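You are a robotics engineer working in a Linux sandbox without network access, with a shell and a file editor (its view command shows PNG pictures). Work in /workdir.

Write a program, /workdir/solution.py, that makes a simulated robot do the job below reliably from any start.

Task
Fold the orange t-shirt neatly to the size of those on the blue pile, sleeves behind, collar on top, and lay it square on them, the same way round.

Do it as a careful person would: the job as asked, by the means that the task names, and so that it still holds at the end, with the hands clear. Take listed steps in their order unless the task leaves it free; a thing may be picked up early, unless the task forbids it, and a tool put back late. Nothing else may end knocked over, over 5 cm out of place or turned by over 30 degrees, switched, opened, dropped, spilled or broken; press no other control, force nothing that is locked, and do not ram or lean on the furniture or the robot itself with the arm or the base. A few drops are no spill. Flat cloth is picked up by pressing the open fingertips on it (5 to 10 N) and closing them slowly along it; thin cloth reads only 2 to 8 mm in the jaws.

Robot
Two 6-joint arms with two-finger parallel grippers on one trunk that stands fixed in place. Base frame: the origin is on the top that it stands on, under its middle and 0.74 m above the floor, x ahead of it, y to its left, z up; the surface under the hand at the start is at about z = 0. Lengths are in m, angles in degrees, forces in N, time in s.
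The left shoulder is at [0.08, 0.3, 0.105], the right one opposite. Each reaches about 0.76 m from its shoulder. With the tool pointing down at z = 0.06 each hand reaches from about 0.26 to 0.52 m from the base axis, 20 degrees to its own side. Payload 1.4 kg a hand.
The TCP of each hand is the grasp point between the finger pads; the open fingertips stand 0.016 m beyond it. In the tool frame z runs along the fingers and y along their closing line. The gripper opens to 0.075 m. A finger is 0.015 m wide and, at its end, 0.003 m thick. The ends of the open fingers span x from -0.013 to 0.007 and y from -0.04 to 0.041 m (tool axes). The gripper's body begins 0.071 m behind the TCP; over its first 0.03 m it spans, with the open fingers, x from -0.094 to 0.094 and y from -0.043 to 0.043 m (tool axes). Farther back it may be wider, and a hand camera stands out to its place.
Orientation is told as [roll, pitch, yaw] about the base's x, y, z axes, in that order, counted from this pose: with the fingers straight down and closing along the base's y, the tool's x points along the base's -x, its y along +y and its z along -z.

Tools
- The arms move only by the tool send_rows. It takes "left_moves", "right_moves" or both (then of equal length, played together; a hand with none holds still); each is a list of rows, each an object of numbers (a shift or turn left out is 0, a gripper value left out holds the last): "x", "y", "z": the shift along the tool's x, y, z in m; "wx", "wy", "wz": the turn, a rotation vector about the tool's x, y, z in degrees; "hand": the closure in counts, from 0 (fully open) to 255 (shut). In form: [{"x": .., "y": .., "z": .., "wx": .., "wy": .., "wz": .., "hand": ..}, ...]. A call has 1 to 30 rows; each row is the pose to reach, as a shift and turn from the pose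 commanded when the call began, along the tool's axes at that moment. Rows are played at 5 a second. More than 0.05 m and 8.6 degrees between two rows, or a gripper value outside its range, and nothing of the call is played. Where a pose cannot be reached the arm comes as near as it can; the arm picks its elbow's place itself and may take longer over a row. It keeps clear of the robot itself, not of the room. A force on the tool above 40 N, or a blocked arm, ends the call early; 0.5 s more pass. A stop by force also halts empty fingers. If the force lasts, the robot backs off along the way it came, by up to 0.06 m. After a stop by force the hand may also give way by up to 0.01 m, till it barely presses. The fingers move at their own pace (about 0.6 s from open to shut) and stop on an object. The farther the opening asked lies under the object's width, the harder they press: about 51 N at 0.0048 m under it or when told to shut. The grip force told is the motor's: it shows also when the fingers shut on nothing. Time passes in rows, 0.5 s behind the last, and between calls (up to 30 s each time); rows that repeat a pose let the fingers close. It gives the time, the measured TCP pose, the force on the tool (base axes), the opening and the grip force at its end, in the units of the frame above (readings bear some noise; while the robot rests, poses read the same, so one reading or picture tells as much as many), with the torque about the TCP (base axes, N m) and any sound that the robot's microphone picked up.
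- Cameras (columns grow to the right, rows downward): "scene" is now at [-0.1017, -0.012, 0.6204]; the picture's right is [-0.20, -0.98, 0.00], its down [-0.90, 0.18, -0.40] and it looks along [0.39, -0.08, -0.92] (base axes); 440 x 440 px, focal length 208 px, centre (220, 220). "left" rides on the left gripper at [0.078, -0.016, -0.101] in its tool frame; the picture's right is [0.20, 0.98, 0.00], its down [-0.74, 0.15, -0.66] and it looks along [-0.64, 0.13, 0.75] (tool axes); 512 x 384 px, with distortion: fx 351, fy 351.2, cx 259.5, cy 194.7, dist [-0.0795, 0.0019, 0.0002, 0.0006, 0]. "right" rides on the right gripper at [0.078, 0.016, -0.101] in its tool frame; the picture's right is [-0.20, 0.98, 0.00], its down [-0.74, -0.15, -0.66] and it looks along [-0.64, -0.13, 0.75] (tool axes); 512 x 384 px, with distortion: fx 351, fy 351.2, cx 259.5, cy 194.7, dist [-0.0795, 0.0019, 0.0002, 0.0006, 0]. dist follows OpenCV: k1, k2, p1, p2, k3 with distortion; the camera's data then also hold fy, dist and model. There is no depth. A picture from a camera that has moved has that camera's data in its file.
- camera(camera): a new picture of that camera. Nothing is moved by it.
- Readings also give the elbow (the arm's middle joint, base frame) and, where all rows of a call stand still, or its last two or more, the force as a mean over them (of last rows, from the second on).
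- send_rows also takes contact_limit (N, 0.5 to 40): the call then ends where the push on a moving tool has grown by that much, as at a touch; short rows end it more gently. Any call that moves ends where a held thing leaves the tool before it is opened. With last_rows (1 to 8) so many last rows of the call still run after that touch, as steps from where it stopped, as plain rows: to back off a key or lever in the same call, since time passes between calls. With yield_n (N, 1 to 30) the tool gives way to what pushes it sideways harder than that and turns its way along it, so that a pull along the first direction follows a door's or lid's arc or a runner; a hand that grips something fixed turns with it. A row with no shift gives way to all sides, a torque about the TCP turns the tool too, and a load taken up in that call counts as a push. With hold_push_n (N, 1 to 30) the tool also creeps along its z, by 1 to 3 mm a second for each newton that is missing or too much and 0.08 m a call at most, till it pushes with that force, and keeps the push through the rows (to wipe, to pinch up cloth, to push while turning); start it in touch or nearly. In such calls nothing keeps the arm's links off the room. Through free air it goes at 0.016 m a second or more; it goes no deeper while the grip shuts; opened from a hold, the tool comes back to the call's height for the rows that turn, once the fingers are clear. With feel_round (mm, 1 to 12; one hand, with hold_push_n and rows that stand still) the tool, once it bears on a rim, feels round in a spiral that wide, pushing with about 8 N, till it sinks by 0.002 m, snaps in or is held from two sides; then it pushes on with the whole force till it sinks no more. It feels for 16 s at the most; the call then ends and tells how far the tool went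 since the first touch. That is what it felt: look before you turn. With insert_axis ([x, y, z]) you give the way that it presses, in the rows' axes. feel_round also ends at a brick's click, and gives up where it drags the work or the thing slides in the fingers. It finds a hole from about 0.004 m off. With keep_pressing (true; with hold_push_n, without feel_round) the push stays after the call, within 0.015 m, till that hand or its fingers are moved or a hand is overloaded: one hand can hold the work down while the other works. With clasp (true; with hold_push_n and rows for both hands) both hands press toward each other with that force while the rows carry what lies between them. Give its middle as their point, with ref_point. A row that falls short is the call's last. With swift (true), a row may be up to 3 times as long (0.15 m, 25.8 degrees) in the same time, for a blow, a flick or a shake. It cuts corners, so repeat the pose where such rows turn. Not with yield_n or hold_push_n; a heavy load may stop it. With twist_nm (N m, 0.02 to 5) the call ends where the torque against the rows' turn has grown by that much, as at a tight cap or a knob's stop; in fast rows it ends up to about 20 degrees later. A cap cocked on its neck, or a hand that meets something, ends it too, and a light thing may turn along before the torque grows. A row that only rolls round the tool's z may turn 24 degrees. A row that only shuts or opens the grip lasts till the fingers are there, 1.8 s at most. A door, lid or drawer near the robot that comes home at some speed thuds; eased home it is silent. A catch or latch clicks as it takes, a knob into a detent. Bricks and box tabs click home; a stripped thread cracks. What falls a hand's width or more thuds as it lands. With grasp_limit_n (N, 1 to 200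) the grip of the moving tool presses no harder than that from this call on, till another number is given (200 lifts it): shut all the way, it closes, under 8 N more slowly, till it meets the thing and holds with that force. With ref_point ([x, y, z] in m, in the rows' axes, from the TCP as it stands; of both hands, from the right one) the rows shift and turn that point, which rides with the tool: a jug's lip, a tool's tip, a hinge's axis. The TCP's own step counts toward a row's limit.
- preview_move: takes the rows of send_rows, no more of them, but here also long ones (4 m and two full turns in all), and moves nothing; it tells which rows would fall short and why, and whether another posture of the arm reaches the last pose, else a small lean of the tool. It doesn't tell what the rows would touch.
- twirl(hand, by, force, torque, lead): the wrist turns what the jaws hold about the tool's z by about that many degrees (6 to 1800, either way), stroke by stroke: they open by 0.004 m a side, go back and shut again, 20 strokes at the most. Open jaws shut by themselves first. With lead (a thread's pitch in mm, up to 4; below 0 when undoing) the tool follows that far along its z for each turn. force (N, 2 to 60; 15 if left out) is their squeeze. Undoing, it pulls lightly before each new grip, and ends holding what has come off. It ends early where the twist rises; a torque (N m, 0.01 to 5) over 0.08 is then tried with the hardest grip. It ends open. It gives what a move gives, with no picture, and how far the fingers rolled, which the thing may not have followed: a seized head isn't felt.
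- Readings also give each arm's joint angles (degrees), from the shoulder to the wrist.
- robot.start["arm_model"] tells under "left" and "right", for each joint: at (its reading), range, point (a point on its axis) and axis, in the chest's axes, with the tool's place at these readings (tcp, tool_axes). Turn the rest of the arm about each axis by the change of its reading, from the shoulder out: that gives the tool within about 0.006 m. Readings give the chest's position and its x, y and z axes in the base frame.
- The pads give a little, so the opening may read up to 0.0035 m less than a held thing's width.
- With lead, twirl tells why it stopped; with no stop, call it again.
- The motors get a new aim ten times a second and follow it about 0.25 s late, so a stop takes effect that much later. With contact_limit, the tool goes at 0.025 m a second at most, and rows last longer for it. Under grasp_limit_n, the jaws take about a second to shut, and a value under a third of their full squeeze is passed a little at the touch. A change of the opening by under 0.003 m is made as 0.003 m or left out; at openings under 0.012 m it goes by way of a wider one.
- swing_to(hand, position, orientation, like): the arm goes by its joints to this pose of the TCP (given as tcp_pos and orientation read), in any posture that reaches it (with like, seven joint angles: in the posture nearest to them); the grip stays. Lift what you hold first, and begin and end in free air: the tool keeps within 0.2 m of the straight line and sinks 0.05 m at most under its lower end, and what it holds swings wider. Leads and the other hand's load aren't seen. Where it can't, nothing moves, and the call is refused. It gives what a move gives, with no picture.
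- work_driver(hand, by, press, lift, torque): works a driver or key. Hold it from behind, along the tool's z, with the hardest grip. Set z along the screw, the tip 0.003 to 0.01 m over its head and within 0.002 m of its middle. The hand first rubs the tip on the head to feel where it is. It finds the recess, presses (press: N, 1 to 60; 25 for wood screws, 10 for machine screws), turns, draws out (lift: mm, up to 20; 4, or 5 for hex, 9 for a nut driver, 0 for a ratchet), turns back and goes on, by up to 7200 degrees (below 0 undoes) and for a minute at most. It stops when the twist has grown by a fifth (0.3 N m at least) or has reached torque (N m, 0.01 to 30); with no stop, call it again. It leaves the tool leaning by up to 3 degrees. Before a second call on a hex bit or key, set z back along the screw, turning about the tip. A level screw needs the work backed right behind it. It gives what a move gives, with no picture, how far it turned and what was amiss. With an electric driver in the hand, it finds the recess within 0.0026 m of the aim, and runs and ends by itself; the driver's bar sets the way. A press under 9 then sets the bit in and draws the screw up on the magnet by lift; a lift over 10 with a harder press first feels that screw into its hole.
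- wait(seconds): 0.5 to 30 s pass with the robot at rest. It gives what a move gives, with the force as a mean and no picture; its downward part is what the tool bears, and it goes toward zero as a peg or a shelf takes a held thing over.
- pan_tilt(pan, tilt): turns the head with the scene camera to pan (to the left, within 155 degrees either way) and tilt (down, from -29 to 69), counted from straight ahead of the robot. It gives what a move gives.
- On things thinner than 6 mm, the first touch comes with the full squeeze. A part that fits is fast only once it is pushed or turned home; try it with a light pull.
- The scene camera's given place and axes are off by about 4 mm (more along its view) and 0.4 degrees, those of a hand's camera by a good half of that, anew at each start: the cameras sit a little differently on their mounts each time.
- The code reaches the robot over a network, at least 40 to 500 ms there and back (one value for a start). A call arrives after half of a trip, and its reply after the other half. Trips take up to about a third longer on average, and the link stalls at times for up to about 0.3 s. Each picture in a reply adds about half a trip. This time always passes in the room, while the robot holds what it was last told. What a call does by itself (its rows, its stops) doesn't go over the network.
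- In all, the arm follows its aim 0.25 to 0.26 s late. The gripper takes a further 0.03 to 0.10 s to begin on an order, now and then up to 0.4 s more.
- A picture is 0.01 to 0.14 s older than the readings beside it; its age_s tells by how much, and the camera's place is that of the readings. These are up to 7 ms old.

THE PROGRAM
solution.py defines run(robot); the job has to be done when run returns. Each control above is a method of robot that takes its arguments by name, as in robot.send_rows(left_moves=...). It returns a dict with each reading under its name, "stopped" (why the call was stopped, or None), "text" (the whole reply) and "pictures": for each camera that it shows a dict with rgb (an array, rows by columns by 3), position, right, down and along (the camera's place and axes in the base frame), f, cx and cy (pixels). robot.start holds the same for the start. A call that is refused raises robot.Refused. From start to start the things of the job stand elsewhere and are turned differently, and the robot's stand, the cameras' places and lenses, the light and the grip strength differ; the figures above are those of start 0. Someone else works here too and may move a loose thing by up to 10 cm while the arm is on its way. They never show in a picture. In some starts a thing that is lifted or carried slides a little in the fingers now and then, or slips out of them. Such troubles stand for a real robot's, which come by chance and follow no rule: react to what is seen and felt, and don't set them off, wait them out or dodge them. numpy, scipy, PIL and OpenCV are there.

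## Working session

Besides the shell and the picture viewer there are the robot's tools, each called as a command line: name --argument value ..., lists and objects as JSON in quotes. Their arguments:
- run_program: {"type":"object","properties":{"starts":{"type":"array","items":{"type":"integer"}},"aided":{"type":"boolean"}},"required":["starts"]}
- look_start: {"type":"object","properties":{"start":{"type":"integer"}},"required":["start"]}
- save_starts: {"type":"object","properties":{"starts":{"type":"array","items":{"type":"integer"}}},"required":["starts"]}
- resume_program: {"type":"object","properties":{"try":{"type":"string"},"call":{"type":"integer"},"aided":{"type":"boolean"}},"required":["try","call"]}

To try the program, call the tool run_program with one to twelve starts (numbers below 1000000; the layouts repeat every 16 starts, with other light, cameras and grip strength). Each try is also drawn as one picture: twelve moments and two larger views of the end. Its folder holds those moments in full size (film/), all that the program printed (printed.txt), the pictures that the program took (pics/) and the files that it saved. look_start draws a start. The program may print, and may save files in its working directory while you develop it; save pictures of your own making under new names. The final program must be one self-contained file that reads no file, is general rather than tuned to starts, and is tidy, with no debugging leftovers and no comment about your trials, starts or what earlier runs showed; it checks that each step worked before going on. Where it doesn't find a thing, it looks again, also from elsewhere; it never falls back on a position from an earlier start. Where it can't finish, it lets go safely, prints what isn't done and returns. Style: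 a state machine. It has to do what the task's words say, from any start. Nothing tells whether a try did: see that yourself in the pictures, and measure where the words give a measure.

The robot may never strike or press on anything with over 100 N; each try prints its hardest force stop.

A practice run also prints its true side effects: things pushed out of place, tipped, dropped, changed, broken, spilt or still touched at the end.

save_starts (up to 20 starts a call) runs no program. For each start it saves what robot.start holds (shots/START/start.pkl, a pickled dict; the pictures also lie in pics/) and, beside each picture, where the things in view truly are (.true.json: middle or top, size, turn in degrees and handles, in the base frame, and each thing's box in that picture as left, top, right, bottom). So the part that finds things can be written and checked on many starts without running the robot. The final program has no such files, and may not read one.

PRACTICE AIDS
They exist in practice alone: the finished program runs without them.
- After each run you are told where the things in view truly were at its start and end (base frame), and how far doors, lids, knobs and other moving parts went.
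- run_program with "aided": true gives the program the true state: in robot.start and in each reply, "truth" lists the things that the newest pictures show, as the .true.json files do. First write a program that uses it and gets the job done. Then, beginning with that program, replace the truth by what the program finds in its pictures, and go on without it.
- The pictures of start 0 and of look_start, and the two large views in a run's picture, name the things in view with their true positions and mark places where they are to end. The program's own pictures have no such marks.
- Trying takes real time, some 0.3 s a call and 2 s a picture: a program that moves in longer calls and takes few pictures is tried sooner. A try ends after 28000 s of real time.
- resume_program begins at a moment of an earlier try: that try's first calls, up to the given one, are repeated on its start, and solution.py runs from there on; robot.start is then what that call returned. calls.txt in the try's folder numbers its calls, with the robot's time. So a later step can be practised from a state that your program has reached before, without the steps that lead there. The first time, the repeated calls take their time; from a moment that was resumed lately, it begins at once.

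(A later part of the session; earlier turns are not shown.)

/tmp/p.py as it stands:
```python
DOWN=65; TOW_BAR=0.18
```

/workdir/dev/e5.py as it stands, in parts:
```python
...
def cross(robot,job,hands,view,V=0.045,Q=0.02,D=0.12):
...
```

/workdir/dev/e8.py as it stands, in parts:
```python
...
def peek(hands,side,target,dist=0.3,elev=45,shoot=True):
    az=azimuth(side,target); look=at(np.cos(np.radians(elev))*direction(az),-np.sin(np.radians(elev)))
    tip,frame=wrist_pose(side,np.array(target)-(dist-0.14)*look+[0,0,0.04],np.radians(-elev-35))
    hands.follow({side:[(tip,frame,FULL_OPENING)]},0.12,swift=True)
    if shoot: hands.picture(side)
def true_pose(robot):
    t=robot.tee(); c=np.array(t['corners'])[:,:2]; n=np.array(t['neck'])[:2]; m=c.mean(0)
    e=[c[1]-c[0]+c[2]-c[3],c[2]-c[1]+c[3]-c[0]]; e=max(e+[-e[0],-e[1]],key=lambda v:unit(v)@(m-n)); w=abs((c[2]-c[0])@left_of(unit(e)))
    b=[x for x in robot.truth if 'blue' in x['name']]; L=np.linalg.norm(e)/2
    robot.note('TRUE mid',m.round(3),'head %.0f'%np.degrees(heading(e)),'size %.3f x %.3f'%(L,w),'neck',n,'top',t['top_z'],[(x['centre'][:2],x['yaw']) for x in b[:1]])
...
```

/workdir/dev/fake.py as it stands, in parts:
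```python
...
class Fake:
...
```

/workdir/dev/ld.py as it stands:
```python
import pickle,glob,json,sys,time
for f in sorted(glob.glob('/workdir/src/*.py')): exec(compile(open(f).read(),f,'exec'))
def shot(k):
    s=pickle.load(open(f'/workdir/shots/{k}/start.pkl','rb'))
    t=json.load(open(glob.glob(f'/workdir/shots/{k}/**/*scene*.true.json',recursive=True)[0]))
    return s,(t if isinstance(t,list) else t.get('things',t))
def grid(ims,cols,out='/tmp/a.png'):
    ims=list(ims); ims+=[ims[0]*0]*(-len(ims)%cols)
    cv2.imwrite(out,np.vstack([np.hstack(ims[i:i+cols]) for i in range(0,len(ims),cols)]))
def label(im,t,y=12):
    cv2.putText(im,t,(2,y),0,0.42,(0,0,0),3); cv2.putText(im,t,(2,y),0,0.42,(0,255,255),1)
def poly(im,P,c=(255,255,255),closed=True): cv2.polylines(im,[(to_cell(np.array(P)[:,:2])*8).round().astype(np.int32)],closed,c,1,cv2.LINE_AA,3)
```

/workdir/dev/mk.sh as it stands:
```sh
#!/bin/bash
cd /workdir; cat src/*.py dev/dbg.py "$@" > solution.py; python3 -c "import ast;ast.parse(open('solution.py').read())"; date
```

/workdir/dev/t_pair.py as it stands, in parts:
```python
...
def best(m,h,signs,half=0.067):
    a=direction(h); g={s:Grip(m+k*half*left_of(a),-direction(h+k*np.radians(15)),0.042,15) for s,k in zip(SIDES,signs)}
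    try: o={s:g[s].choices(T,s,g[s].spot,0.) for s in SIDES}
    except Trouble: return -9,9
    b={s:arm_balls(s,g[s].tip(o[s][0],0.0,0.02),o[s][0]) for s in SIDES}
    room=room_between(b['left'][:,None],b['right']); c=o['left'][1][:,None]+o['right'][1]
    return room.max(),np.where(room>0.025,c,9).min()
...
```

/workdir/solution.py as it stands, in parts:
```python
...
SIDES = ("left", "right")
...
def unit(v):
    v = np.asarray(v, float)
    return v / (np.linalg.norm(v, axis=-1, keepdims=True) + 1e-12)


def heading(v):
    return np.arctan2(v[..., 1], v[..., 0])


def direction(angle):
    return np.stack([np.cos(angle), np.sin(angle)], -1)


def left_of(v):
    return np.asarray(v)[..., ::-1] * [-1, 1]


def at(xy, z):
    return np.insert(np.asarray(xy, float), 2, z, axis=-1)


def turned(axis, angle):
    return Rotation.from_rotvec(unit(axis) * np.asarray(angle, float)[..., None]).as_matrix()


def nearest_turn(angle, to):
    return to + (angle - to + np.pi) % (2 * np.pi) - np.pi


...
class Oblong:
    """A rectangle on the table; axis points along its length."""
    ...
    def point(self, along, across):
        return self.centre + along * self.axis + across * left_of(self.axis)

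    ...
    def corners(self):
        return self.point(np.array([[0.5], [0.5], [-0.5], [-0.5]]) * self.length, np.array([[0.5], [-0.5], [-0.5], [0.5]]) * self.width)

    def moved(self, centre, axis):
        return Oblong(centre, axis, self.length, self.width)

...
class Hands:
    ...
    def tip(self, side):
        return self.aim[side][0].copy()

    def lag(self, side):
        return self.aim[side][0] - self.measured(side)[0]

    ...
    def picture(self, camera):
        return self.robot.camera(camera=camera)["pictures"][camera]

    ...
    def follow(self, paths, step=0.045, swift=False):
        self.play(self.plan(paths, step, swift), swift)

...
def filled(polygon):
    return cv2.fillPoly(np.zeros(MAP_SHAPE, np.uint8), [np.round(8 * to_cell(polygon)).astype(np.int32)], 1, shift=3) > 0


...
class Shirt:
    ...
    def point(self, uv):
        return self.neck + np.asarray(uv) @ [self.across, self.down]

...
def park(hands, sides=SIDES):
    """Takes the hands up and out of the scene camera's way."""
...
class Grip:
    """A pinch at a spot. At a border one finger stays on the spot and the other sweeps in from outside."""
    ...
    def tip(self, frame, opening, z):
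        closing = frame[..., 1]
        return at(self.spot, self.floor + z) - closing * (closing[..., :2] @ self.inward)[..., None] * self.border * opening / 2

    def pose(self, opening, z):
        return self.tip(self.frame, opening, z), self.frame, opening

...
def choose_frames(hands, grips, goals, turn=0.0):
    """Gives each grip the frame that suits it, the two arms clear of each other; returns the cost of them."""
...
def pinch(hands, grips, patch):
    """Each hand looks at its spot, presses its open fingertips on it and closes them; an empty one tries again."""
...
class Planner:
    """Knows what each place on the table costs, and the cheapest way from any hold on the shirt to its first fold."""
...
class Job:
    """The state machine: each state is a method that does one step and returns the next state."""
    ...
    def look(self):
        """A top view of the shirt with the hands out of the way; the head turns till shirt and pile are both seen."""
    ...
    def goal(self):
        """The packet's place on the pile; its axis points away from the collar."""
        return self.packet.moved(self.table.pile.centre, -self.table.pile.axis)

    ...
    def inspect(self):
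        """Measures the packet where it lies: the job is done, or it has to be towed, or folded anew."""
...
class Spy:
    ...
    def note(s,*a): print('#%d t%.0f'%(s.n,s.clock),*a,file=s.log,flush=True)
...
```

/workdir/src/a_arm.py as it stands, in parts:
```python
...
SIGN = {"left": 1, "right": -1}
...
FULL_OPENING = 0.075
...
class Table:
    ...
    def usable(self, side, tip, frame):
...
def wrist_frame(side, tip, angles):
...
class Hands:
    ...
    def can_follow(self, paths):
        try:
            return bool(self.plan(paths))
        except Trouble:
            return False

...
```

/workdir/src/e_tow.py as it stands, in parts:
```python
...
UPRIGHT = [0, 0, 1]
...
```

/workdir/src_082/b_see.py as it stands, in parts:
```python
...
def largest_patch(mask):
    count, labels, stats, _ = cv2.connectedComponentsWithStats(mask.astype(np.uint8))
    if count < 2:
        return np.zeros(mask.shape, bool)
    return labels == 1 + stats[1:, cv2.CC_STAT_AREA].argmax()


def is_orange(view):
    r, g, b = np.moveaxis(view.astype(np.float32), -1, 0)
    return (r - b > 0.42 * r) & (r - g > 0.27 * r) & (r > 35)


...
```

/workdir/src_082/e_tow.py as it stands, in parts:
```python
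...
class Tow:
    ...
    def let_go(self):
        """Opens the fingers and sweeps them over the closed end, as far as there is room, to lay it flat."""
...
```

View /tmp/a.png

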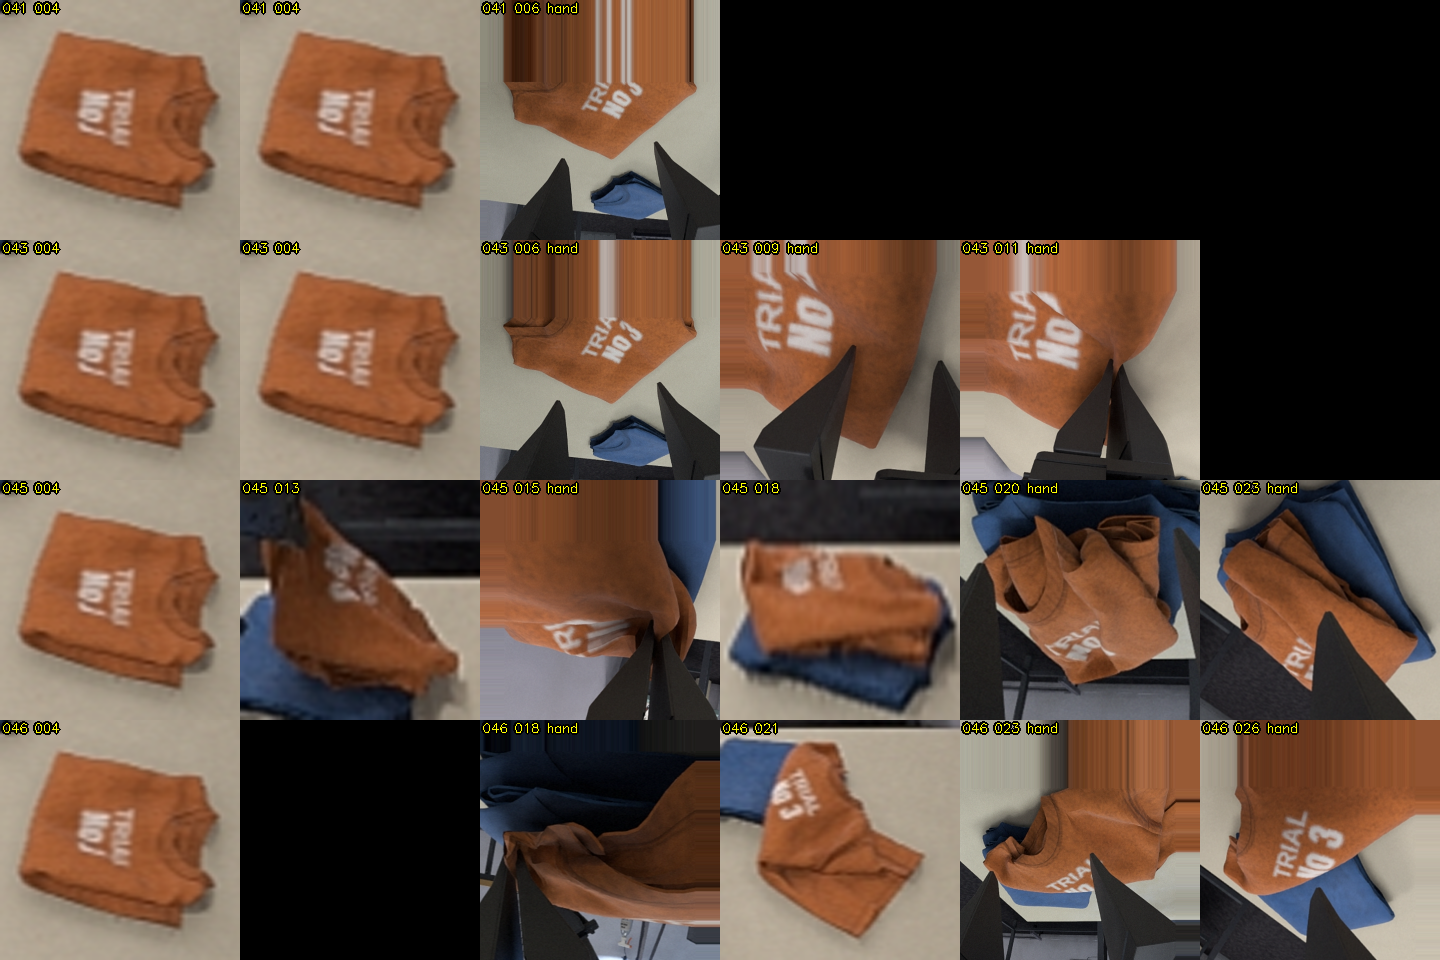

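```bash
cd /workdir; for r in 076 079 080 081; do d=$(ls -d runs/${r}_*); echo "=== $d"; awk '{a[NR]=$0; if($0~/^def run\(/) l=NR} END{for(i=l+1;i<=NR-2;i++) print substr(a[i],1,200)}' $d/solution.py | head -30; done; grep -n -A14 "^def slide" runs/039_start11/solution.py runs/079_start33/solution.py | cut -d- -f3- | cut -c1-200 | head -50
```

```text
=== runs/076_start33
    robot,job,hands,view=begin(robot)
    try:
        patch=orange_patch(view); strip=enclosing_oblong(MAP_XY[patch][::3],[-0.4,-1]); a=strip.axis; D=0.12; V=0.036; way=-a
        grips={s:Grip(strip.point(strip.length/2-V,-SIGN[s]*(strip.width/2-0.026)),-direction(heading(a)-SIGN[s]*np.radians(15)),opening=0.042,slack=15) for s in SIDES}
        travel=strip.length-V-0.02-D
        goals={s:g.spot-travel*a for s,g in grips.items()}; mid=(goals['left']+goals['right'])/2
        choose_frames(hands,grips,goals)
        goals={'left':goals['left']+[-0.01,0.004],'right':goals['right']+[0,0.002]}
        pinch(hands,grips,patch)
        spot={s:hands.tip(s)[:2] for s in SIDES}; F={s:hands.aim[s][1] for s in SIDES}
        out={s:unit(goals[s]-goals[other(s)]) for s in SIDES}
        def go(back,z,taut=0.004,lean=0,cam='left'):
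            hands.follow({s:[(at(goals[s]+back/0.3*(spot[s]+(travel-0.3)*way-goals[s])+taut*out[s],z),turned(at(left_of(way),0),np.radians(lean))@F[s],None)] for s in SIDES},0.035)
            hands.picture(cam); n=np.array(robot.tee()['neck']) if robot.tee() else np.zeros(3); robot.note('back %.2f z %.3f taut %.3f lean %d: neck behind hands %.3f above %.3f'%(back,z,taut,lean,(n
        hands.follow({s:[(at(spot[s],0.05),None,None)] for s in SIDES})
        go(0.3,0.13); go(0.2,0.175); go(0.1,0.15); go(0.1,0.15,-0.008); go(0.03,0.08,-0.008); go(0,0.04,-0.008); go(0,0.04,0.004); go(0,0.04,0.004,25);go(0,0.04,0.004,-25); go(-0.02,0.04); go(-0.02,0.
        hands.follow({s:[(hands.tip(s)+[0,0,z],None,0.06) for z in (0,0,0.02,0.06)] for s in SIDES})
        p,_=packet_of(job,a)
=== runs/079_start33
    robot,job,hands,view=begin(robot)
    try:
        pile=job.table.pile; side='right'
        view=top_view(job.picture,0.018); patch=orange_patch(view); p=enclosing_oblong(MAP_XY[patch][::3],[-0.4,-1]); a=p.axis
        if robot.tee(): true_pose(robot)
        robot.note('seen',p.centre.round(3),np.degrees(heading(a)),p.length,p.width)
        goal=Oblong(pile.centre,-pile.axis,p.length,p.width)
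        tails,ang,c,sw=tow_path(job.table,side,p,goal); robot.note('plan',c,sw); H=tails+TOW_BAR*direction(ang)
        grips={side:Grip(p.point(p.length/2-TOW_BITE,0),-a,opening=0.055,slack=10)}
        choose_frames(hands,grips,{side:H[-1]},ang[-1]-ang[0]); pinch(hands,grips,patch); F=grips[side].frame
        front=np.stack([H+0.04*direction(ang)+k*0.1*left_of(direction(ang)) for k in (-1,0,1)],1)
        gap=np.minimum.accumulate(pile.distance(front).min(1)); Z=np.interp(gap,(-0.07,-0.02,0.04,0.1),(0.075,0.1,0.1,0.04))
        for i in range(5,len(H),4):
            hands.follow({side:[(at(H[k],Z[k]),turned([0,0,1],ang[k]-ang[0])@F,None) for k in range(i,min(i+4,len(H)))]},0.03); k=min(i+3,len(H)-1)
            hands.picture('scene'); robot.note('hand',H[k].round(3),'z %.3f'%Z[k],'tail',tails[k].round(3),'ang %.0f'%np.degrees(ang[k])); true_pose(robot)
        hands.follow({side:[(at(H[-1],0.06),None,None)]}); let_go(hands,[side],0.035)
        packet_of(job,goal.axis,0.06); m,h,n=true_pose(robot)
        press_move(robot,hands,side,m,left_of(goal.axis),pile.centre-m,heading(goal.axis)-h+np.radians(20),0.042)
        packet_of(job,goal.axis,0.06); m,h,n=true_pose(robot)
        press_move(robot,hands,side,m,left_of(goal.axis),-0.04*goal.axis,0.,0.042)
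        packet_of(job,goal.axis,0.06); m,h,n=true_pose(robot)
=== runs/080_start33
    robot,job,hands,view=begin(robot)
    try:
        pile=job.table.pile; side='right'
        patch=footprint(job.picture,0); p=enclosing_oblong(MAP_XY[patch][::3],[-0.4,-1]); a=p.axis
        true_pose(robot); robot.note('seen',p.centre.round(3),np.degrees(heading(a)),p.length,p.width,rear_of(patch,p.point(0.07,0)))
        g=-pile.axis; goal=Oblong(pile.centre-0.02*g,g,p.length,p.width)
        tails,ang,c,sw=tow_path(job.table,side,p,goal); robot.note('plan',c,sw,'tail goal',tails[-1]); H=tails+TOW_BAR*direction(ang)
        grips={side:Grip(p.point(p.length/2-TOW_BITE,0),-a,opening=0.055,slack=10)}
        choose_frames(hands,grips,{side:H[-1]},ang[-1]-ang[0]); pinch(hands,grips,orange_patch(top_view(job.picture,0.012))); F=grips[side].frame
        front=np.stack([H+0.04*direction(ang)+k*0.1*left_of(direction(ang)) for k in (-1,0,1)],1)
        gap=np.minimum.accumulate(pile.distance(front).min(1)); Z=np.interp(gap,(-0.07,-0.02,0.04,0.1),(0.09,0.1,0.1,0.04))
        pose=lambda xy,z,t:(at(xy,z),turned([0,0,1],t-ang[0])@F,None)
        n=np.argmax(np.linalg.norm(tails-tails[-1],axis=1)<0.04)
        hands.follow({side:[pose(H[k],Z[k],ang[k]) for k in range(5,n+1)]},0.03)
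        def peek_tail():
            pic=hands.picture('scene'); pa=footprint(pic,0.042); t=rear_of(pa,hands.tip(side)[:2]); true_pose(robot)
            o=enclosing_oblong(MAP_XY[pa][::3],hands.tip(side)[:2]-t)
            robot.note('tail seen',t.round(3),'hand',hands.tip(side).round(3),'dir %.0f'%np.degrees(heading(hands.tip(side)[:2]-t)),'dist %.3f'%np.linalg.norm(hands.tip(side)[:2]-t),'obl',o.centre.rou
        robot.note('planned',tails[n],np.degrees(ang[n])); t,o=peek_tail()
        want=pile.centre-(p.length/2-0.045+0.02)*g; h=hands.tip(side)[:2]; now=heading(h-t); tm=h-TOW_BAR*direction(now); d=want-t; steer=heading(d); robot.note('want',want,d,np.degrees(steer))
        path=[pose(tm+TOW_BAR*direction(x),0.09,x) for x in np.linspace(now,steer,4)[1:]]+[pose(tm+d+TOW_BAR*direction(x),0.09,x) for x in np.linspace(steer,heading(g),5)]
        hands.follow({side:path},0.03); t,o=peek_tail()
        hands.follow({side:[pose(hands.tip(side)[:2]+0.01*g,0.06,heading(g))]},0.03); t,o=peek_tail()
        fwd=(pile.centre-(p.length/2-0.045)*g-t)@g; nrm=left_of(g); et=(t-pile.centre)@nrm; ef=(o.point(o.length/2-0.04,0)-pile.centre)@nrm
        robot.note('fwd %.3f et %.3f ef %.3f'%(fwd,et,ef))
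        hands.follow({side:[pose(hands.tip(side)[:2]+fwd*g+(0.5*et-ef)*nrm,0.056,heading(g))]},0.015); t,o=peek_tail()
        h=hands.tip(side)[:2]
        if RUN%2: seq=((0,0.056,0.03),(0,0.058,0.04),(0.0,0.062,0.04),(0.03,0.062,0.04),(0.06,0.06,0.04),(0.07,0.11,0.04))
        else: seq=((0,0.056,0.03),(0,0.058,0.05),(0.01,0.075,0.05),(0.035,0.075,0.05),(0.07,0.068,0.05),(0.08,0.11,0.05))
        hands.follow({side:[(at(h+q*g,z),None,op) for q,z,op in seq]},0.02)
=== runs/081_start33
    robot,job,hands,view=begin(robot)
    try:
        pile=job.table.pile; side='right'
        patch=footprint(job.picture,0); p=enclosing_oblong(MAP_XY[patch][::3],[-0.4,-1]); a=p.axis
        true_pose(robot); robot.note('seen',p.centre.round(3),np.degrees(heading(a)),p.length,p.width,rear_of(patch,p.point(0.07,0)))
        g=-pile.axis; goal=Oblong(pile.centre-0.02*g,g,p.length,p.width)
        tails,ang,c,sw=tow_path(job.table,side,p,goal); robot.note('plan',c,sw,'tail goal',tails[-1]); H=tails+TOW_BAR*direction(ang)
        grips={side:Grip(p.point(p.length/2-TOW_BITE,0),-a,opening=0.055,slack=10)}
        choose_frames(hands,grips,{side:H[-1]},ang[-1]-ang[0]); pinch(hands,grips,orange_patch(top_view(job.picture,0.012))); F=grips[side].frame
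        front=np.stack([H+0.04*direction(ang)+k*0.1*left_of(direction(ang)) for k in (-1,0,1)],1)
        gap=np.minimum.accumulate(pile.distance(front).min(1)); Z=np.interp(gap,(-0.07,-0.02,0.04,0.1),(0.09,0.1,0.1,0.04))
        pose=lambda xy,z,t:(at(xy,z),turned([0,0,1],t-ang[0])@F,None)
        n=np.argmax(np.linalg.norm(tails-tails[-1],axis=1)<0.04)
        hands.follow({side:[pose(H[k],Z[k],ang[k]) for k in range(5,n+1)]},0.03)
        def peek_tail():
            pic=hands.picture('scene'); pa=footprint(pic,0.042); t=rear_of(pa,hands.tip(side)[:2]); true_pose(robot)
            o=enclosing_oblong(MAP_XY[pa][::3],hands.tip(side)[:2]-t)
            robot.note('tail seen',t.round(3),'hand',hands.tip(side).round(3),'dir %.0f'%np.degrees(heading(hands.tip(side)[:2]-t)),'dist %.3f'%np.linalg.norm(hands.tip(side)[:2]-t),'obl',o.centre.rou
        robot.note('planned',tails[n],np.degrees(ang[n])); t,o=peek_tail()
        want=pile.centre-(p.length/2-0.045+0.02)*g; h=hands.tip(side)[:2]; now=heading(h-t); tm=h-TOW_BAR*direction(now); d=want-t; steer=heading(d); robot.note('want',want,d,np.degrees(steer))
        path=[pose(tm+TOW_BAR*direction(x),0.09,x) for x in np.linspace(now,steer,4)[1:]]+[pose(tm+d+TOW_BAR*direction(x),0.09,x) for x in np.linspace(steer,heading(g),5)]
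        hands.follow({side:path},0.03); t,o=peek_tail()
        hands.follow({side:[pose(hands.tip(side)[:2]+0.01*g,0.06,heading(g))]},0.03); t,o=peek_tail()
        fwd=(pile.centre-(p.length/2-0.045)*g-t)@g; nrm=left_of(g); et=(t-pile.centre)@nrm; ef=(o.point(o.length/2-0.04,0)-pile.centre)@nrm
        robot.note('fwd %.3f et %.3f ef %.3f'%(fwd,et,ef))
        hands.follow({side:[pose(hands.tip(side)[:2]+fwd*g+(0.5*et-ef)*nrm,0.056,heading(g))]},0.015); t,o=peek_tail()
        h=hands.tip(side)[:2]
        if RUN%2: seq=((0,0.056,0.03),(0,0.058,0.04),(0.0,0.062,0.04),(0.03,0.062,0.04),(0.06,0.06,0.04),(0.07,0.11,0.04))
        else: seq=((0,0.056,0.03),(0,0.058,0.05),(0.01,0.075,0.05),(0.035,0.075,0.05),(0.07,0.068,0.05),(0.08,0.11,0.05))
        hands.follow({side:[(at(h+q*g,z),None,op) for q,z,op in seq]},0.02)
runs/039_start11/solution.py:503:def slide_plan(H,C,centre,goal,turn,n=7):
    "C: side->contact; returns side->(tips,frames)"
    ts=np.linspace(0,1,n); O={}
    for s,c in C.items():
        tips=A([at(centre+(goal-centre)*t+rot2(turn*t)@(c-centre),0.) for t in ts])
        yaw,t0,t1=(g.ravel() for g in np.meshgrid(np.radians(np.arange(-180,180,15)),np.radians(np.arange(-30,41,10)),np.radians(np.arange(-30,41,10)),indexing='ij'))
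        F=tool_frame((yaw[:,None]+turn*ts).ravel(),(t0[:,None]+(t1-t0)[:,None]*ts).ravel()).reshape(-1,n,3,3)
        T=np.broadcast_to(tips,F.shape[:2]+(3,))
        ok=H.table.usable(s,T,F).all(1)&H.table.usable(s,T[:,[0,-1]]+[0,0,0.07],F[:,[0,-1]]).all(1)
        cost=np.abs(t0)+np.abs(t1); i=np.flatnonzero(ok); i=i[cost[i].argsort()[:60]]
        if not len(i): raise Trouble('no slide '+s)
        O[s]=(T[i],F[i],cost[i])
    if len(C)==1: s=list(C)[0]; return {s:(O[s][0][0],O[s][1][0])}
    room=room_between(arm_balls('left',*O['left'][:2])[:,None],arm_balls('right',*O['right'][:2])[None]).min(-1)
    c=O['left'][2][:,None]+O['right'][2]+60*np.maximum(0,0.035-room); i,j=np.unravel_index(c.argmin(),c.shape)


    P=slide_plan(H,C,centre,goal,turn)
    H.follow({s:[(T[0]+[0,0,0.07],F[0],op)] for s,(T,F) in P.items()},step=0.1,swift=True)
    H.follow({s:[(T[0]+[0,0,zz],F[0],op) for zz in (0.025,z,z)] for s,(T,F) in P.items()})
    H.robot.note('press',{s:(H.measured(s)[0].round(4).tolist(),H.reading[s+'_ft_force'][2]) for s in P})
    H.follow({s:[(t+[0,0,z],f,op) for t,f in zip(T[1:],F[1:])]+[(T[-1]+[0,0,zz],F[-1],op) for zz in (z,0.02,0.07)] for s,(T,F) in P.items()},step=0.03)
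def rect_of(view,towards):
    m=orange_patch(view); P=MAP_XY[m].astype(np.float32); (cx,cy),(w,h),ang=cv2.minAreaRect(P)
    a=max([direction(np.radians(ang)+k*np.pi/2) for k in range(4)],key=lambda d:d@towards); l=left_of(a)
    return A([cx,cy]),a,np.ptp(P@a),np.ptp(P@l)
def run(robot):
    robot,H=resync(robot)
    try:
        c=A([0.222,-0.11]); a=direction(np.radians(171)); pile=H.table.pile
        slide(H,{'right':c},c,A([0.335,-0.115]),np.radians(88),z=0.002)
```

```bash
cd /workdir; cat > /tmp/v.py <<'E'
exec(open('/workdir/dev/ld.py').read())
ims=[]
for r in ('076','079','080','081'):
    fs=sorted(glob.glob(f'runs/{r}_start33/cam*.pkl')); row=[]
    fs=[f for f in fs[:-1] if 'dist' not in pickle.load(open(f,'rb'))['pic']]+fs[-1:]
    for f in fs[:1]+fs[1:][-5:]:
        d=pickle.load(open(f,'rb')); p=d['pic']; v=np.ascontiguousarray(p['rgb'][...,::-1])
        m=largest_patch(is_orange(p['rgb'])); ys,xs=np.nonzero(m)
        if len(ys)<10: row.append(np.zeros((240,240,3),np.uint8)); continue
        c=((xs.min()+xs.max())/2,(ys.min()+ys.max())/2); s=int(max(np.ptp(xs),np.ptp(ys))*1.35)
        v=cv2.resize(cv2.getRectSubPix(v,(s,s),c),(240,240),interpolation=cv2.INTER_CUBIC); label(v,r+' '+f[-7:-4]+(' hand' if 'dist' in p else '')); row.append(v)
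    ims+=row+[row[0]*0]*(6-len(row))
grid(ims,6)
E
python3 /tmp/v.py
```

```text
(no output)
```

View /tmp/a.png

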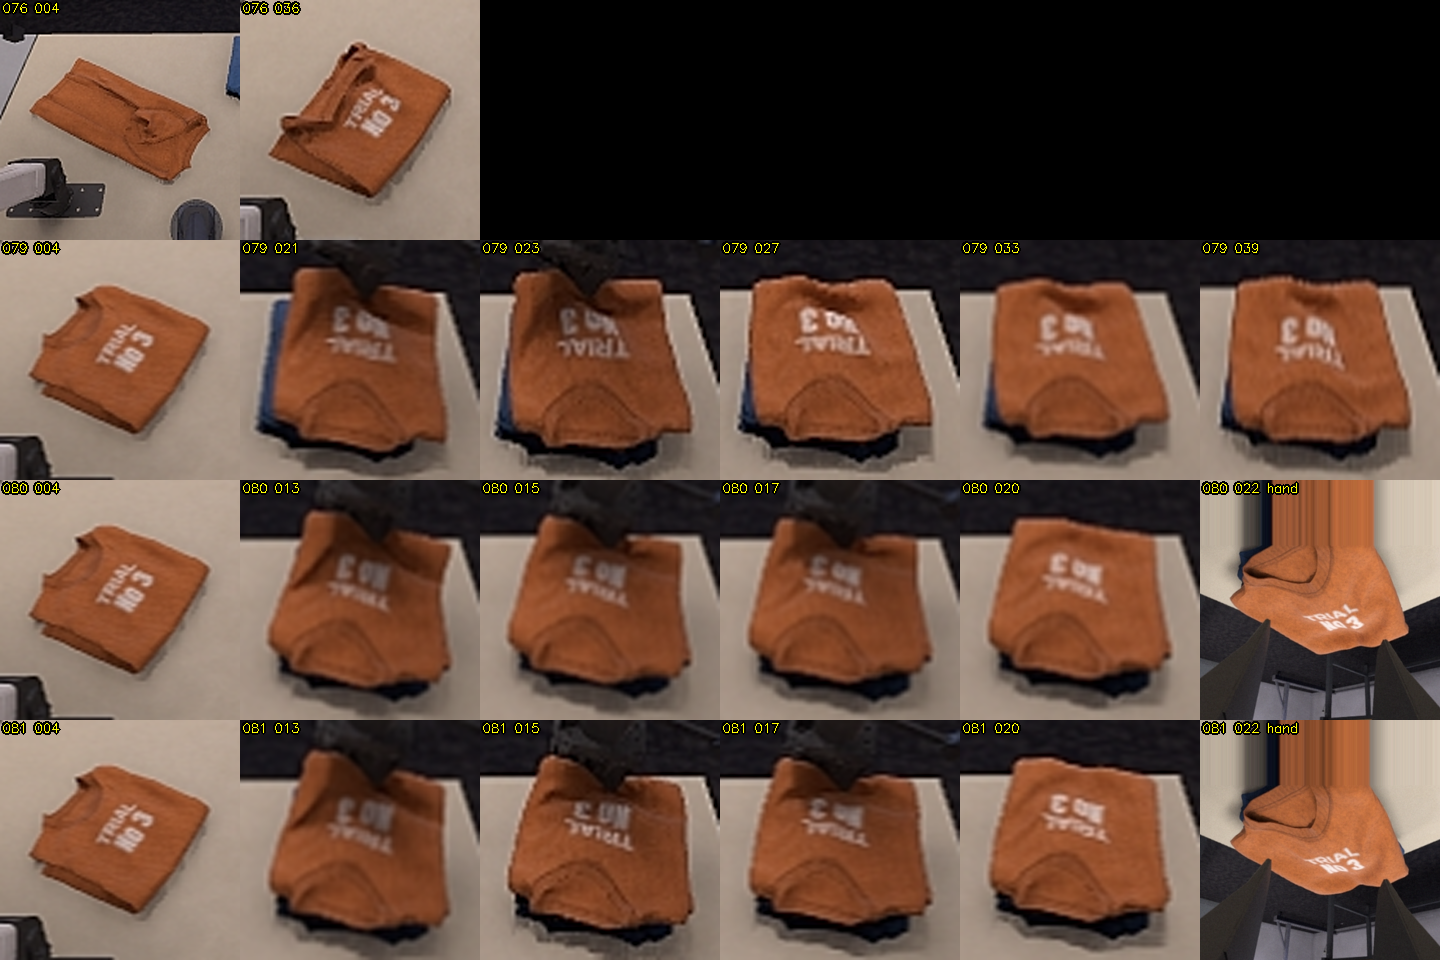

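```bash
cd /workdir; grep -n "TOW_BITE" src_082/*.py runs/079_start33/solution.py | head -4 | cut -c1-200; grep -n -A16 "def set_down" src_082/e_tow.py | cut -c1-190; cat > dev/e9.py <<'E'
def run(robot):
    robot=Spy(robot); job=Job(robot); job.down=direction(np.radians(DOWN)); hands=job.hands
    Planner.__init__=lambda s,h:setattr(s,'pile',h.table.pile)
    try:
        job.inspect(); true_pose(robot); p=job.packet; g=job.goal(); side='right'; top=job.table.pile_top
        grip=Grip(p.point(p.length/2-BITE,0),-p.axis,opening=0.055,slack=10)
        turn=nearest_turn(heading(g.axis)-heading(p.axis),0)
        choose_frames(hands,{side:grip},{side:g.point(0.07,0)},turn); pinch(hands,{side:grip},p.patch); F=grip.frame
        def upright(axis,lean,t):
            y=turned(UPRIGHT,t)@F[:,1]; y=unit(at(axis,0)*np.sign(y[:2]@axis)); z=np.array([0,0,-1.]); f=np.c_[np.cross(y,z),y,z]
            return turned(at(left_of(axis),0),np.radians(lean))@f
        peek(hands,'left',at(p.point(-0.06,0),0.14),0.36,15,shoot=False)
        hands.follow({side:[(at(grip.spot-b*p.axis,z),F if z<0.1 else upright(p.axis,10,0),None) for b,z in ((0,0.05),(0.025,0.11),(0.06,0.16))]},0.03)
        hands.picture('scene')
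        hands.follow({side:[(at(grip.spot-b*p.axis,z),upright(p.axis,10,0),None) for b,z in ((0.11,0.21),(0.13,0.27))]},0.03)
        hands.picture('scene'); hands.picture('left')
        park(hands,['left'])
        a=hands.tip(side)[:2]; b=g.point(-g.length/2-0.005,0)
        hands.follow({side:[(at(a+(b-a)*t,0.27),upright(direction(heading(p.axis)+turn*t),10+10*t,turn*t),None) for t in np.linspace(0,1,6)[1:]]},0.03)
        peek(hands,'left',at(b+0.04*g.axis,0.14),0.34,15); hands.picture('scene')
        for part in (((0.02,0.205,25),(0.06,0.175,30)),((0.11,0.13,25),(0.145,0.08,15)),((0.165,0.04,0),)):
            hands.follow({side:[(at(g.point(q-g.length/2,0),top+z),upright(g.axis,lean,turn),None) for q,z,lean in part]},0.03)
            hands.picture('left')
        hands.picture('scene'); true_pose(robot)
        hands.follow({side:[(at(g.point(g.length/2-BITE+0.005,0),top+0.014),None,None)]},0.02); let_go(hands,[side],gap=0.035)
        job.down=-g.axis; job.inspect(); true_pose(robot)
        peek(job.hands,'left',at(job.packet.centre,0.05),0.36,40)
    except Exception as e:
        robot.note('EXC',traceback.format_exc()); print('EXC',e)
E
echo "DOWN=65; BITE=0.036" > /tmp/p.py; dev/mk.sh dev/e8.py dev/e9.py /tmp/p.py
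cat > dev/zz.py <<'E'
# zz.py RUN_START [first] [size]: every picture of a run, zoomed on the shirt
exec(open('/workdir/dev/ld.py').read())
ims=[]; first=int(sys.argv[2]) if len(sys.argv)>2 else 0; S=int(sys.argv[3]) if len(sys.argv)>3 else 280
for f in sorted(glob.glob('/workdir/runs/'+sys.argv[1]+'/cam*.pkl')):
    if int(f[-7:-4])<first: continue
    p=pickle.load(open(f,'rb'))['pic']; v=np.ascontiguousarray(p['rgb'][...,::-1])
    ys,xs=np.nonzero(largest_patch(is_orange(p['rgb'])))
    if len(ys)<10: continue
    c=((xs.min()+xs.max())/2,(ys.min()+ys.max())/2); s=int(max(np.ptp(xs),np.ptp(ys),70)*1.45)
    v=cv2.getRectSubPix(cv2.copyMakeBorder(v,300,300,300,300,0),(s,s),(c[0]+300,c[1]+300))
    if 'dist' in p and p['down'][2]>0: v=v[::-1,::-1]
    v=cv2.resize(v,(S,S),interpolation=cv2.INTER_CUBIC); label(v,f[-7:-4]+(' hand' if 'dist' in p else '')); ims.append(v)
grid(ims,1400//S)
E
```

```text
src_082/e_tow.py:5:TOW_BITE = 0.04                             # from the closed end to the hand
src_082/e_tow.py:12:    return packet.point(packet.length / 2 - TOW_BITE, 0)
src_082/e_tow.py:40:        edge = edge + np.linspace(TOW_BAR + TOW_BITE / 2, -0.05, 4)[:, None] * ahead[..., None, :]
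src_082/e_tow.py:64:        front = [spots + TOW_BITE * direction(angles) + aside * left_of(direction(angles)) for aside in (-0.1, 0, 0.1)]
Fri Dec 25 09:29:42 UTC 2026
```

resume_program --try "085_start33" --call 127 --aided true

```text
start 33: the program ran to its end; ended at 243 s after 10 calls; force stops 0; side effects: trial tee is still touched; picture: runs/087_start33/film.png
truly, at the start (base frame, m): orange t-shirt middle [0.357, 0.169, 0.028], its own corners (two of the hem, then the upper outer ends) [[0.418, 0.147, 0.002], [0.396, 0.236, 0.002], [0.367, 0.265, 0.001], [0.395, 0.084, 0.001]], the middle of its top edge [0.258, 0.197, 0.002], 20% lying open; folded blue t-shirt middle [0.404, -0.183, 0.031], turned 81.0 degrees; folded blue t-shirt middle [0.394, -0.181, 0.01], turned 78.0 degrees
truly, at the end (base frame, m): orange t-shirt middle [0.238, 0.121, 0.013], its own corners (two of the hem, then the upper outer ends) [[0.221, 0.212, 0.007], [0.302, 0.177, 0.009], [0.218, 0.141, 0.005], [0.277, 0.147, 0.019]], the middle of its top edge [0.293, 0.227, 0.002], 28% lying open; folded blue t-shirt middle [0.404, -0.183, 0.031], turned 81.0 degrees; folded blue t-shirt middle [0.394, -0.181, 0.01], turned 78.0 degrees
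EXC the left hand cannot reach [0.168 0.297 0.266]
```

```bash
cd /workdir; cat >> dev/e8.py <<'E'
def peek(hands,side,target,dist=0.3,elev=45,shoot=True):
    g=np.stack(np.meshgrid(np.arange(0.2,0.55,0.04),SIGN[side]*np.arange(0,0.45,0.04),np.arange(0.08,0.36,0.04),np.radians(np.arange(-100,10,12)),np.radians([-50,-25,0,25,50]),np.radians([-60,-30,0,30,60])),-1).reshape(-1,6)
    tips=g[:,:3]; F=wrist_frame(side,tips,g[:,3:]); cam=tips+F@np.array([0.078,-0.016*SIGN[side],-0.117]); d=np.asarray(target)-cam; r=np.linalg.norm(d,axis=1)
    ax=F@unit([-0.45,0.1*SIGN[side],0.88]); cost=6*np.arccos((unit(d)*ax).sum(1))**2+30*(r-dist)**2+3*(np.arcsin(-d[:,2]/r)-np.radians(elev))**2+0.1*g[:,5]**2+100*(np.linalg.norm(tips-target,axis=1)<0.2)
    for k in cost.argsort()[:300]:
        path={side:[(tips[k],F[k],FULL_OPENING)]}
        if hands.table.usable(side,tips[k],F[k]) and hands.can_follow(path):
            hands.follow(path,0.12,swift=True); break
    if shoot: hands.picture(side)
E
cat dev/fake.py | head -50; dev/mk.sh dev/e8.py dev/e9.py /tmp/p.py
```

```text
# dry run of solution.py against a robot that only follows rows and replays one picture
import sys,os,pickle,numpy as np,runpy
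from scipy.spatial.transform import Rotation as Rot
class Fake:
    class Refused(Exception): pass
    def __init__(s,st,pics=None):
        s.start=pickle.load(open(f'/workdir/shots/{st}/start.pkl','rb')); s.r={k:v for k,v in s.start.items() if k!='pictures'}; s.r['text']=''; s.pics=pics
    def pan_tilt(s,**k): return dict(s.r)
    def wait(s,**k): return dict(s.r)
    def swing_to(s,hand,position,orientation): s.r[hand+'_tcp_pos']=position; s.r[hand+'_orientation']=orientation; return dict(s.r)
    def camera(s,camera):
        if s.pics and camera=='scene':
            d=pickle.load(open(s.pics.pop(0) if len(s.pics)>1 else s.pics[0],'rb')); return {'pictures':{camera:d['pic']},'truth':d['truth'],'stopped':None}
        return {'pictures':{camera:s.start['pictures'][camera]},'stopped':None}
    def send_rows(s,swift=False,**k):
        R0=np.diag([-1.,1,-1]); sc=3 if swift else 1
        for h in ('left','right'):
            rows=k.get(h+'_moves')
            if not rows: continue
            assert len(rows)<=30
            lp=np.zeros(3); lr=Rot.identity()
            for r in rows:
                p=np.array([r[a] for a in 'xyz']); w=Rot.from_rotvec([r['w'+a] for a in 'xyz'],degrees=True)
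                assert np.linalg.norm(p-lp)<=0.05*sc and np.degrees((w*lr.inv()).magnitude())<=8.6*sc,(p-lp,np.degrees((w*lr.inv()).magnitude()))
                lp,lr=p,w
            R=Rot.from_euler('xyz',s.r[h+'_orientation'],degrees=True).as_matrix()@R0
            s.r[h+'_tcp_pos']=list((np.array(s.r[h+'_tcp_pos'])+R@lp).round(5)); s.r[h+'_orientation']=list(Rot.from_matrix(R@lr.as_matrix()@R0).as_euler('xyz',degrees=True))
            s.r[h+'_tcp_pos']=[float(v) for v in s.r[h+'_tcp_pos']]
            s.r[h+'_gripper_width']=max(0.003,0.075*(1-rows[-1]['hand']/255)); s.r[h+'_grip_force']=50; n=len(rows)
        s.r['clock']+=0.2*n+0.7
        return dict(s.r)
if __name__=='__main__':
    for st in sys.argv[1:]:
        os.makedirs(f'/tmp/fk_start{st}',exist_ok=True); os.chdir(f'/tmp/fk_start{st}')
        f=Fake(int(st)); runpy.run_path('/workdir/solution.py')['run'](f); print(st,'clock',round(f.r['clock']))
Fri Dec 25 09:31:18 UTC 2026
```

resume_program --try "085_start33" --call 127 --aided true

```text
start 33: the program ran to its end; ended at 273 s after 34 calls; force stops 0; side effects: none; picture: runs/088_start33/film.png
truly, at the start (base frame, m): orange t-shirt middle [0.357, 0.169, 0.028], its own corners (two of the hem, then the upper outer ends) [[0.418, 0.147, 0.002], [0.396, 0.236, 0.002], [0.367, 0.265, 0.001], [0.395, 0.084, 0.001]], the middle of its top edge [0.258, 0.197, 0.002], 20% lying open; folded blue t-shirt middle [0.404, -0.183, 0.031], turned 81.0 degrees; folded blue t-shirt middle [0.394, -0.181, 0.01], turned 78.0 degrees
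truly, at the end (base frame, m): orange t-shirt middle [0.396, -0.173, 0.058], its own corners (two of the hem, then the upper outer ends) [[0.321, -0.202, 0.043], [0.349, -0.133, 0.047], [0.377, -0.19, 0.054], [0.274, -0.221, 0.022]], the middle of its top edge [0.299, -0.145, 0.053], 26% lying open; folded blue t-shirt middle [0.404, -0.183, 0.031], turned 81.0 degrees; folded blue t-shirt middle [0.394, -0.181, 0.01], turned 78.0 degrees
```

```bash
cd /workdir; grep '^#' runs/088_start33/log.txt | cut -c1-200 | tail -8; python3 dev/zz.py 088_start33 9
```

```text
#5 t236 PACKET 0.213 x 0.204 fill 0.98 over 0.012 print True miss 0.506 off [-0.215  0.285] turn -102
#5 t236 TRUE mid [0.236 0.13 ] head -114 size 0.202 x 0.184 neck [0.297 0.23 ] top 0.034 [([0.404, -0.183], 81.0)]
#8 t239 shift right [ 0.004 -0.008] fit 0.71 lag [-0.0005 -0.0035 -0.0003] tilt 4
#9 t241 touch {'right': ([-0.0007, -0.0023, -0.0096], 6.7)}
#10 t243 held {'right': 0.004}
#28 t264 TRUE mid [ 0.381 -0.173] head -0 size 0.198 x 0.153 neck [ 0.298 -0.142] top 0.113 [([0.404, -0.183], 81.0)]
#32 t270 PACKET 0.242 x 0.184 fill 0.88 over 0.011 print True miss 0.023 off [-0.009  0.005] turn 2
#32 t270 TRUE mid [ 0.388 -0.178] head 1 size 0.197 x 0.154 neck [ 0.299 -0.145] top 0.089 [([0.404, -0.183], 81.0)]
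```

View /tmp/a.png

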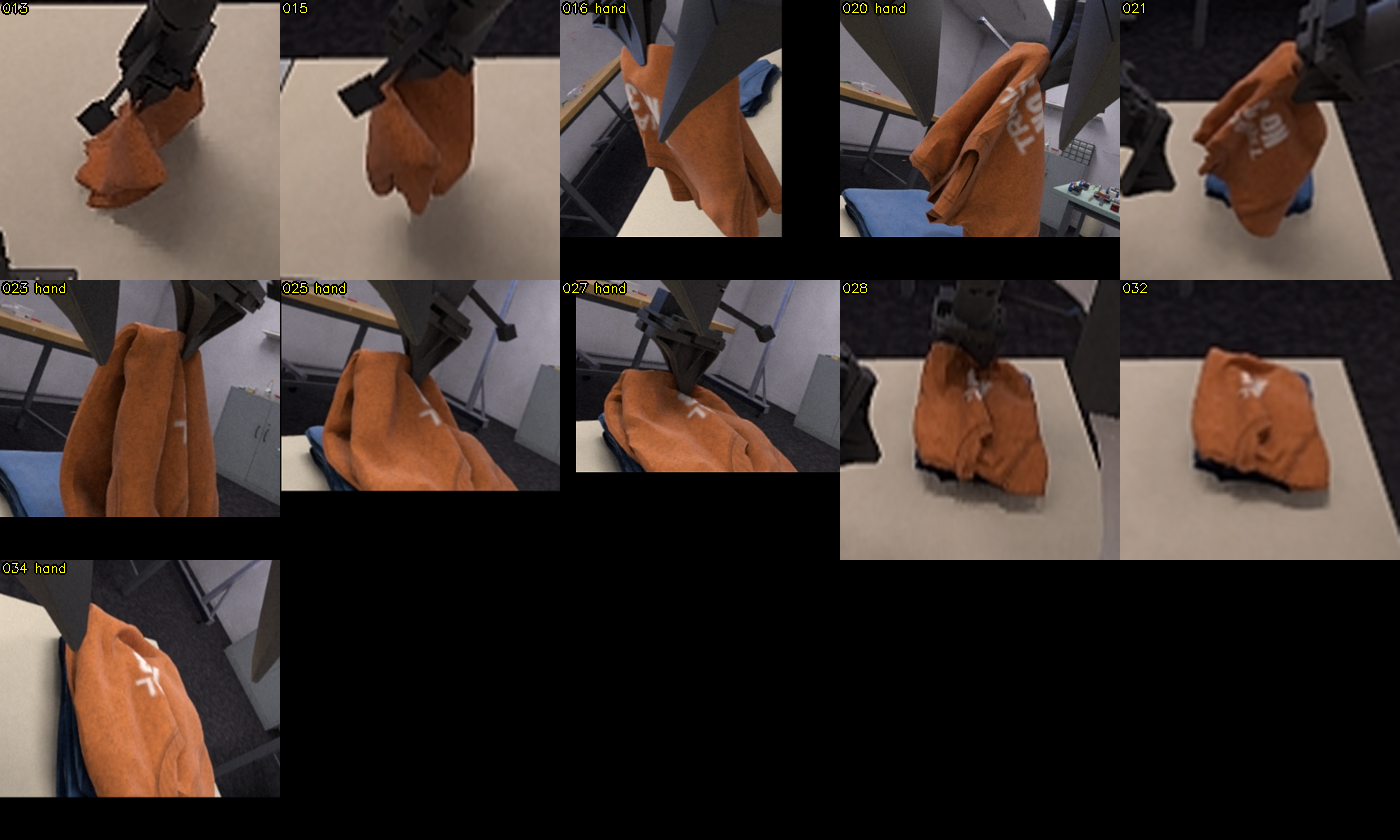

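```bash
cd /workdir; cat > dev/e9.py <<'E'
def slide(hands,side,packet,to):
    turn=nearest_turn(heading(to.axis)-heading(packet.axis),0); best=None
    for way in (packet.axis,left_of(packet.axis)):
        g=Grip(packet.point(0.01,0),way,opening=0.07,slack=45,border=False); c=choose_frames(hands,{side:g},{side:to.centre},turn)
        if best is None or c<best[0]: best=(c,g)
    g=best[1]; hands.robot.note('slide cost',best[0],'tilt',np.degrees(np.arccos(-g.frame[2,2])))
    hands.follow({side:[g.pose(0.07,z) for z in (0.12,0.05)]},0.12,swift=True)
    hands.follow({side:[g.pose(0.07,z) for z in (0.025,0.01,0.0,0.0)]}); hands.robot.note('press',hands.lag(side),hands.reading[side+'_ft_force'])
    end=to.point(0.01,0)
    hands.follow({side:[(at(g.spot+t*(end-g.spot),z),turned(UPRIGHT,t*turn)@g.frame,None) for t,z in [(t,0.0) for t in np.linspace(0,1,7)[1:]]+[(1,0.0),(1,0.02),(1,0.06)]]},0.03)
def run(robot):
    robot=Spy(robot); job=Job(robot); job.down=direction(np.radians(DOWN)); hands=job.hands
    Planner.__init__=lambda s,h:setattr(s,'pile',h.table.pile)
    try:
        job.inspect(); true_pose(robot); p=job.packet; g=job.goal(); top=job.table.pile_top
        if SLIDE:
            to=p.moved(np.array([0.25,0.07]),direction(np.radians(-15))); slide(hands,'left',p,to); job.down=-to.axis
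            job.inspect(); true_pose(robot); p=job.packet
        g=g.moved(g.centre-0.0*g.axis,g.axis)
        turn=nearest_turn(heading(g.axis)-heading(p.axis),0); off=p.width/2-0.028
        grips={s:Grip(p.point(p.length/2-BITE,SIGN[s]*off),-direction(heading(p.axis)+SIGN[s]*np.radians(20)),opening=0.055,slack=15) for s in SIDES}
        choose_frames(hands,grips,{s:g.point(0.07,SIGN[s]*off) for s in SIDES},turn); pinch(hands,grips,p.patch)
        F={s:grips[s].frame for s in SIDES}; err={s:grips[s].spot-p.point(p.length/2-BITE,SIGN[s]*off) for s in SIDES}
        def go(pts):
            hands.follow({s:[(at(o.point(q-o.length/2,SIGN[s]*(off+0.004))+err[s],z),turned(at(left_of(o.axis),0),np.radians(lean))@turned(UPRIGHT,nearest_turn(heading(o.axis)-heading(p.axis),0))@F[s],None) for o,q,z,lean in pts] for s in SIDES},0.035)
            hands.picture('scene')
        go([(p,0.175,0.05,0),(p,0.16,0.11,5),(p,0.125,0.16,10)])
        go([(p,0.08,0.21,15),(p,0.06,0.265,15)])
        go([(g,0.0,0.265,20)])
        go([(g,0.03,top+0.205,25),(g,0.07,top+0.175,25)])
        go([(g,0.115,top+0.13,20),(g,0.15,top+0.08,10),(g,0.17,top+0.04,0)]); true_pose(robot)
        go([(g,g.length-BITE+0.003,top+0.014,0)]); let_go(hands,SIDES,gap=0.035)
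        job.down=-g.axis; job.inspect(); true_pose(robot)
        peek(job.hands,'left',at(job.packet.centre,0.05),0.36,40)
    except Exception as e:
        robot.note('EXC',traceback.format_exc()); print('EXC',e)
E
echo "DOWN=65; BITE=0.036; SLIDE=True" > /tmp/p.py; dev/mk.sh dev/e8.py dev/e9.py /tmp/p.py
cat > dev/dry1.py <<'E'
# dry run of an experiment build with an ideal packet: dry1.py start x y heading [second pose]
import sys,os
sys.path.insert(0,'/workdir/dev')
from fake import Fake
src=open('/workdir/solution.py').read(); exec(src)
a=[float(v) for v in sys.argv[2:]]; poses=[Oblong(a[k:k+2],direction(np.radians(a[k+2])),0.215,0.195) for k in range(0,len(a),3)]
sighted=lambda h,s,spot,*a:spot; true_pose=lambda r:0
def insp(self):
    self.look(); self.packet=poses.pop(0) if len(poses)>1 else poses[0]; self.packet.patch=filled(self.packet.corners())
Job.inspect=insp
os.makedirs('/tmp/fk_start1',exist_ok=True); os.chdir('/tmp/fk_start1'); f=Fake(int(sys.argv[1])); run(f); print('clock',f.r['clock']); os.system("grep -v '^  [0-9]' log.txt | cut -c1-200")
E
python3 dev/dry1.py 1 0.236 0.13 -114 0.25 0.07 -15
```

```text
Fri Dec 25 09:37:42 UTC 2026
#5 t1 pile [ 0.403 -0.187] 170.0 0.22882082822744843 0.19386896493610475 0.5720000000000001 {'left': np.float64(0.496), 'right': np.float64(0.37)} {'left': np.float64(0.606), 'right': np.float64(0.48)
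#5 t1 slide cost 0.022610537862957542 tilt 0.0
#7 t5 press [2.63356925e-06 4.54542358e-06 0.00000000e+00] [0.9, -0.4, -0.3]
#13 t17 touch {'left': ([0.0, -0.0, 0.0], -0.3), 'right': ([-0.0, 0.0, -0.0], 1.1)}
#14 t20 held {'left': 0.003, 'right': 0.003}
clock 37.00000000000001
```

resume_program --try "085_start33" --call 127 --aided true

```text
start 33: the program ran to its end; ended at 246 s after 10 calls; force stops 0; side effects: none; picture: runs/089_start33/film.png
truly, at the start (base frame, m): orange t-shirt middle [0.357, 0.169, 0.028], its own corners (two of the hem, then the upper outer ends) [[0.418, 0.147, 0.002], [0.396, 0.236, 0.002], [0.367, 0.265, 0.001], [0.395, 0.084, 0.001]], the middle of its top edge [0.258, 0.197, 0.002], 20% lying open; folded blue t-shirt middle [0.404, -0.183, 0.031], turned 81.0 degrees; folded blue t-shirt middle [0.394, -0.181, 0.01], turned 78.0 degrees
truly, at the end (base frame, m): orange t-shirt middle [0.239, 0.068, 0.011], its own corners (two of the hem, then the upper outer ends) [[0.146, 0.055, 0.007], [0.185, 0.135, 0.009], [0.216, 0.048, 0.005], [0.214, 0.107, 0.019]], the middle of its top edge [0.134, 0.128, 0.002], 30% lying open; folded blue t-shirt middle [0.404, -0.183, 0.031], turned 81.0 degrees; folded blue t-shirt middle [0.394, -0.181, 0.01], turned 78.0 degrees
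EXC the hands would be in each other's way
```

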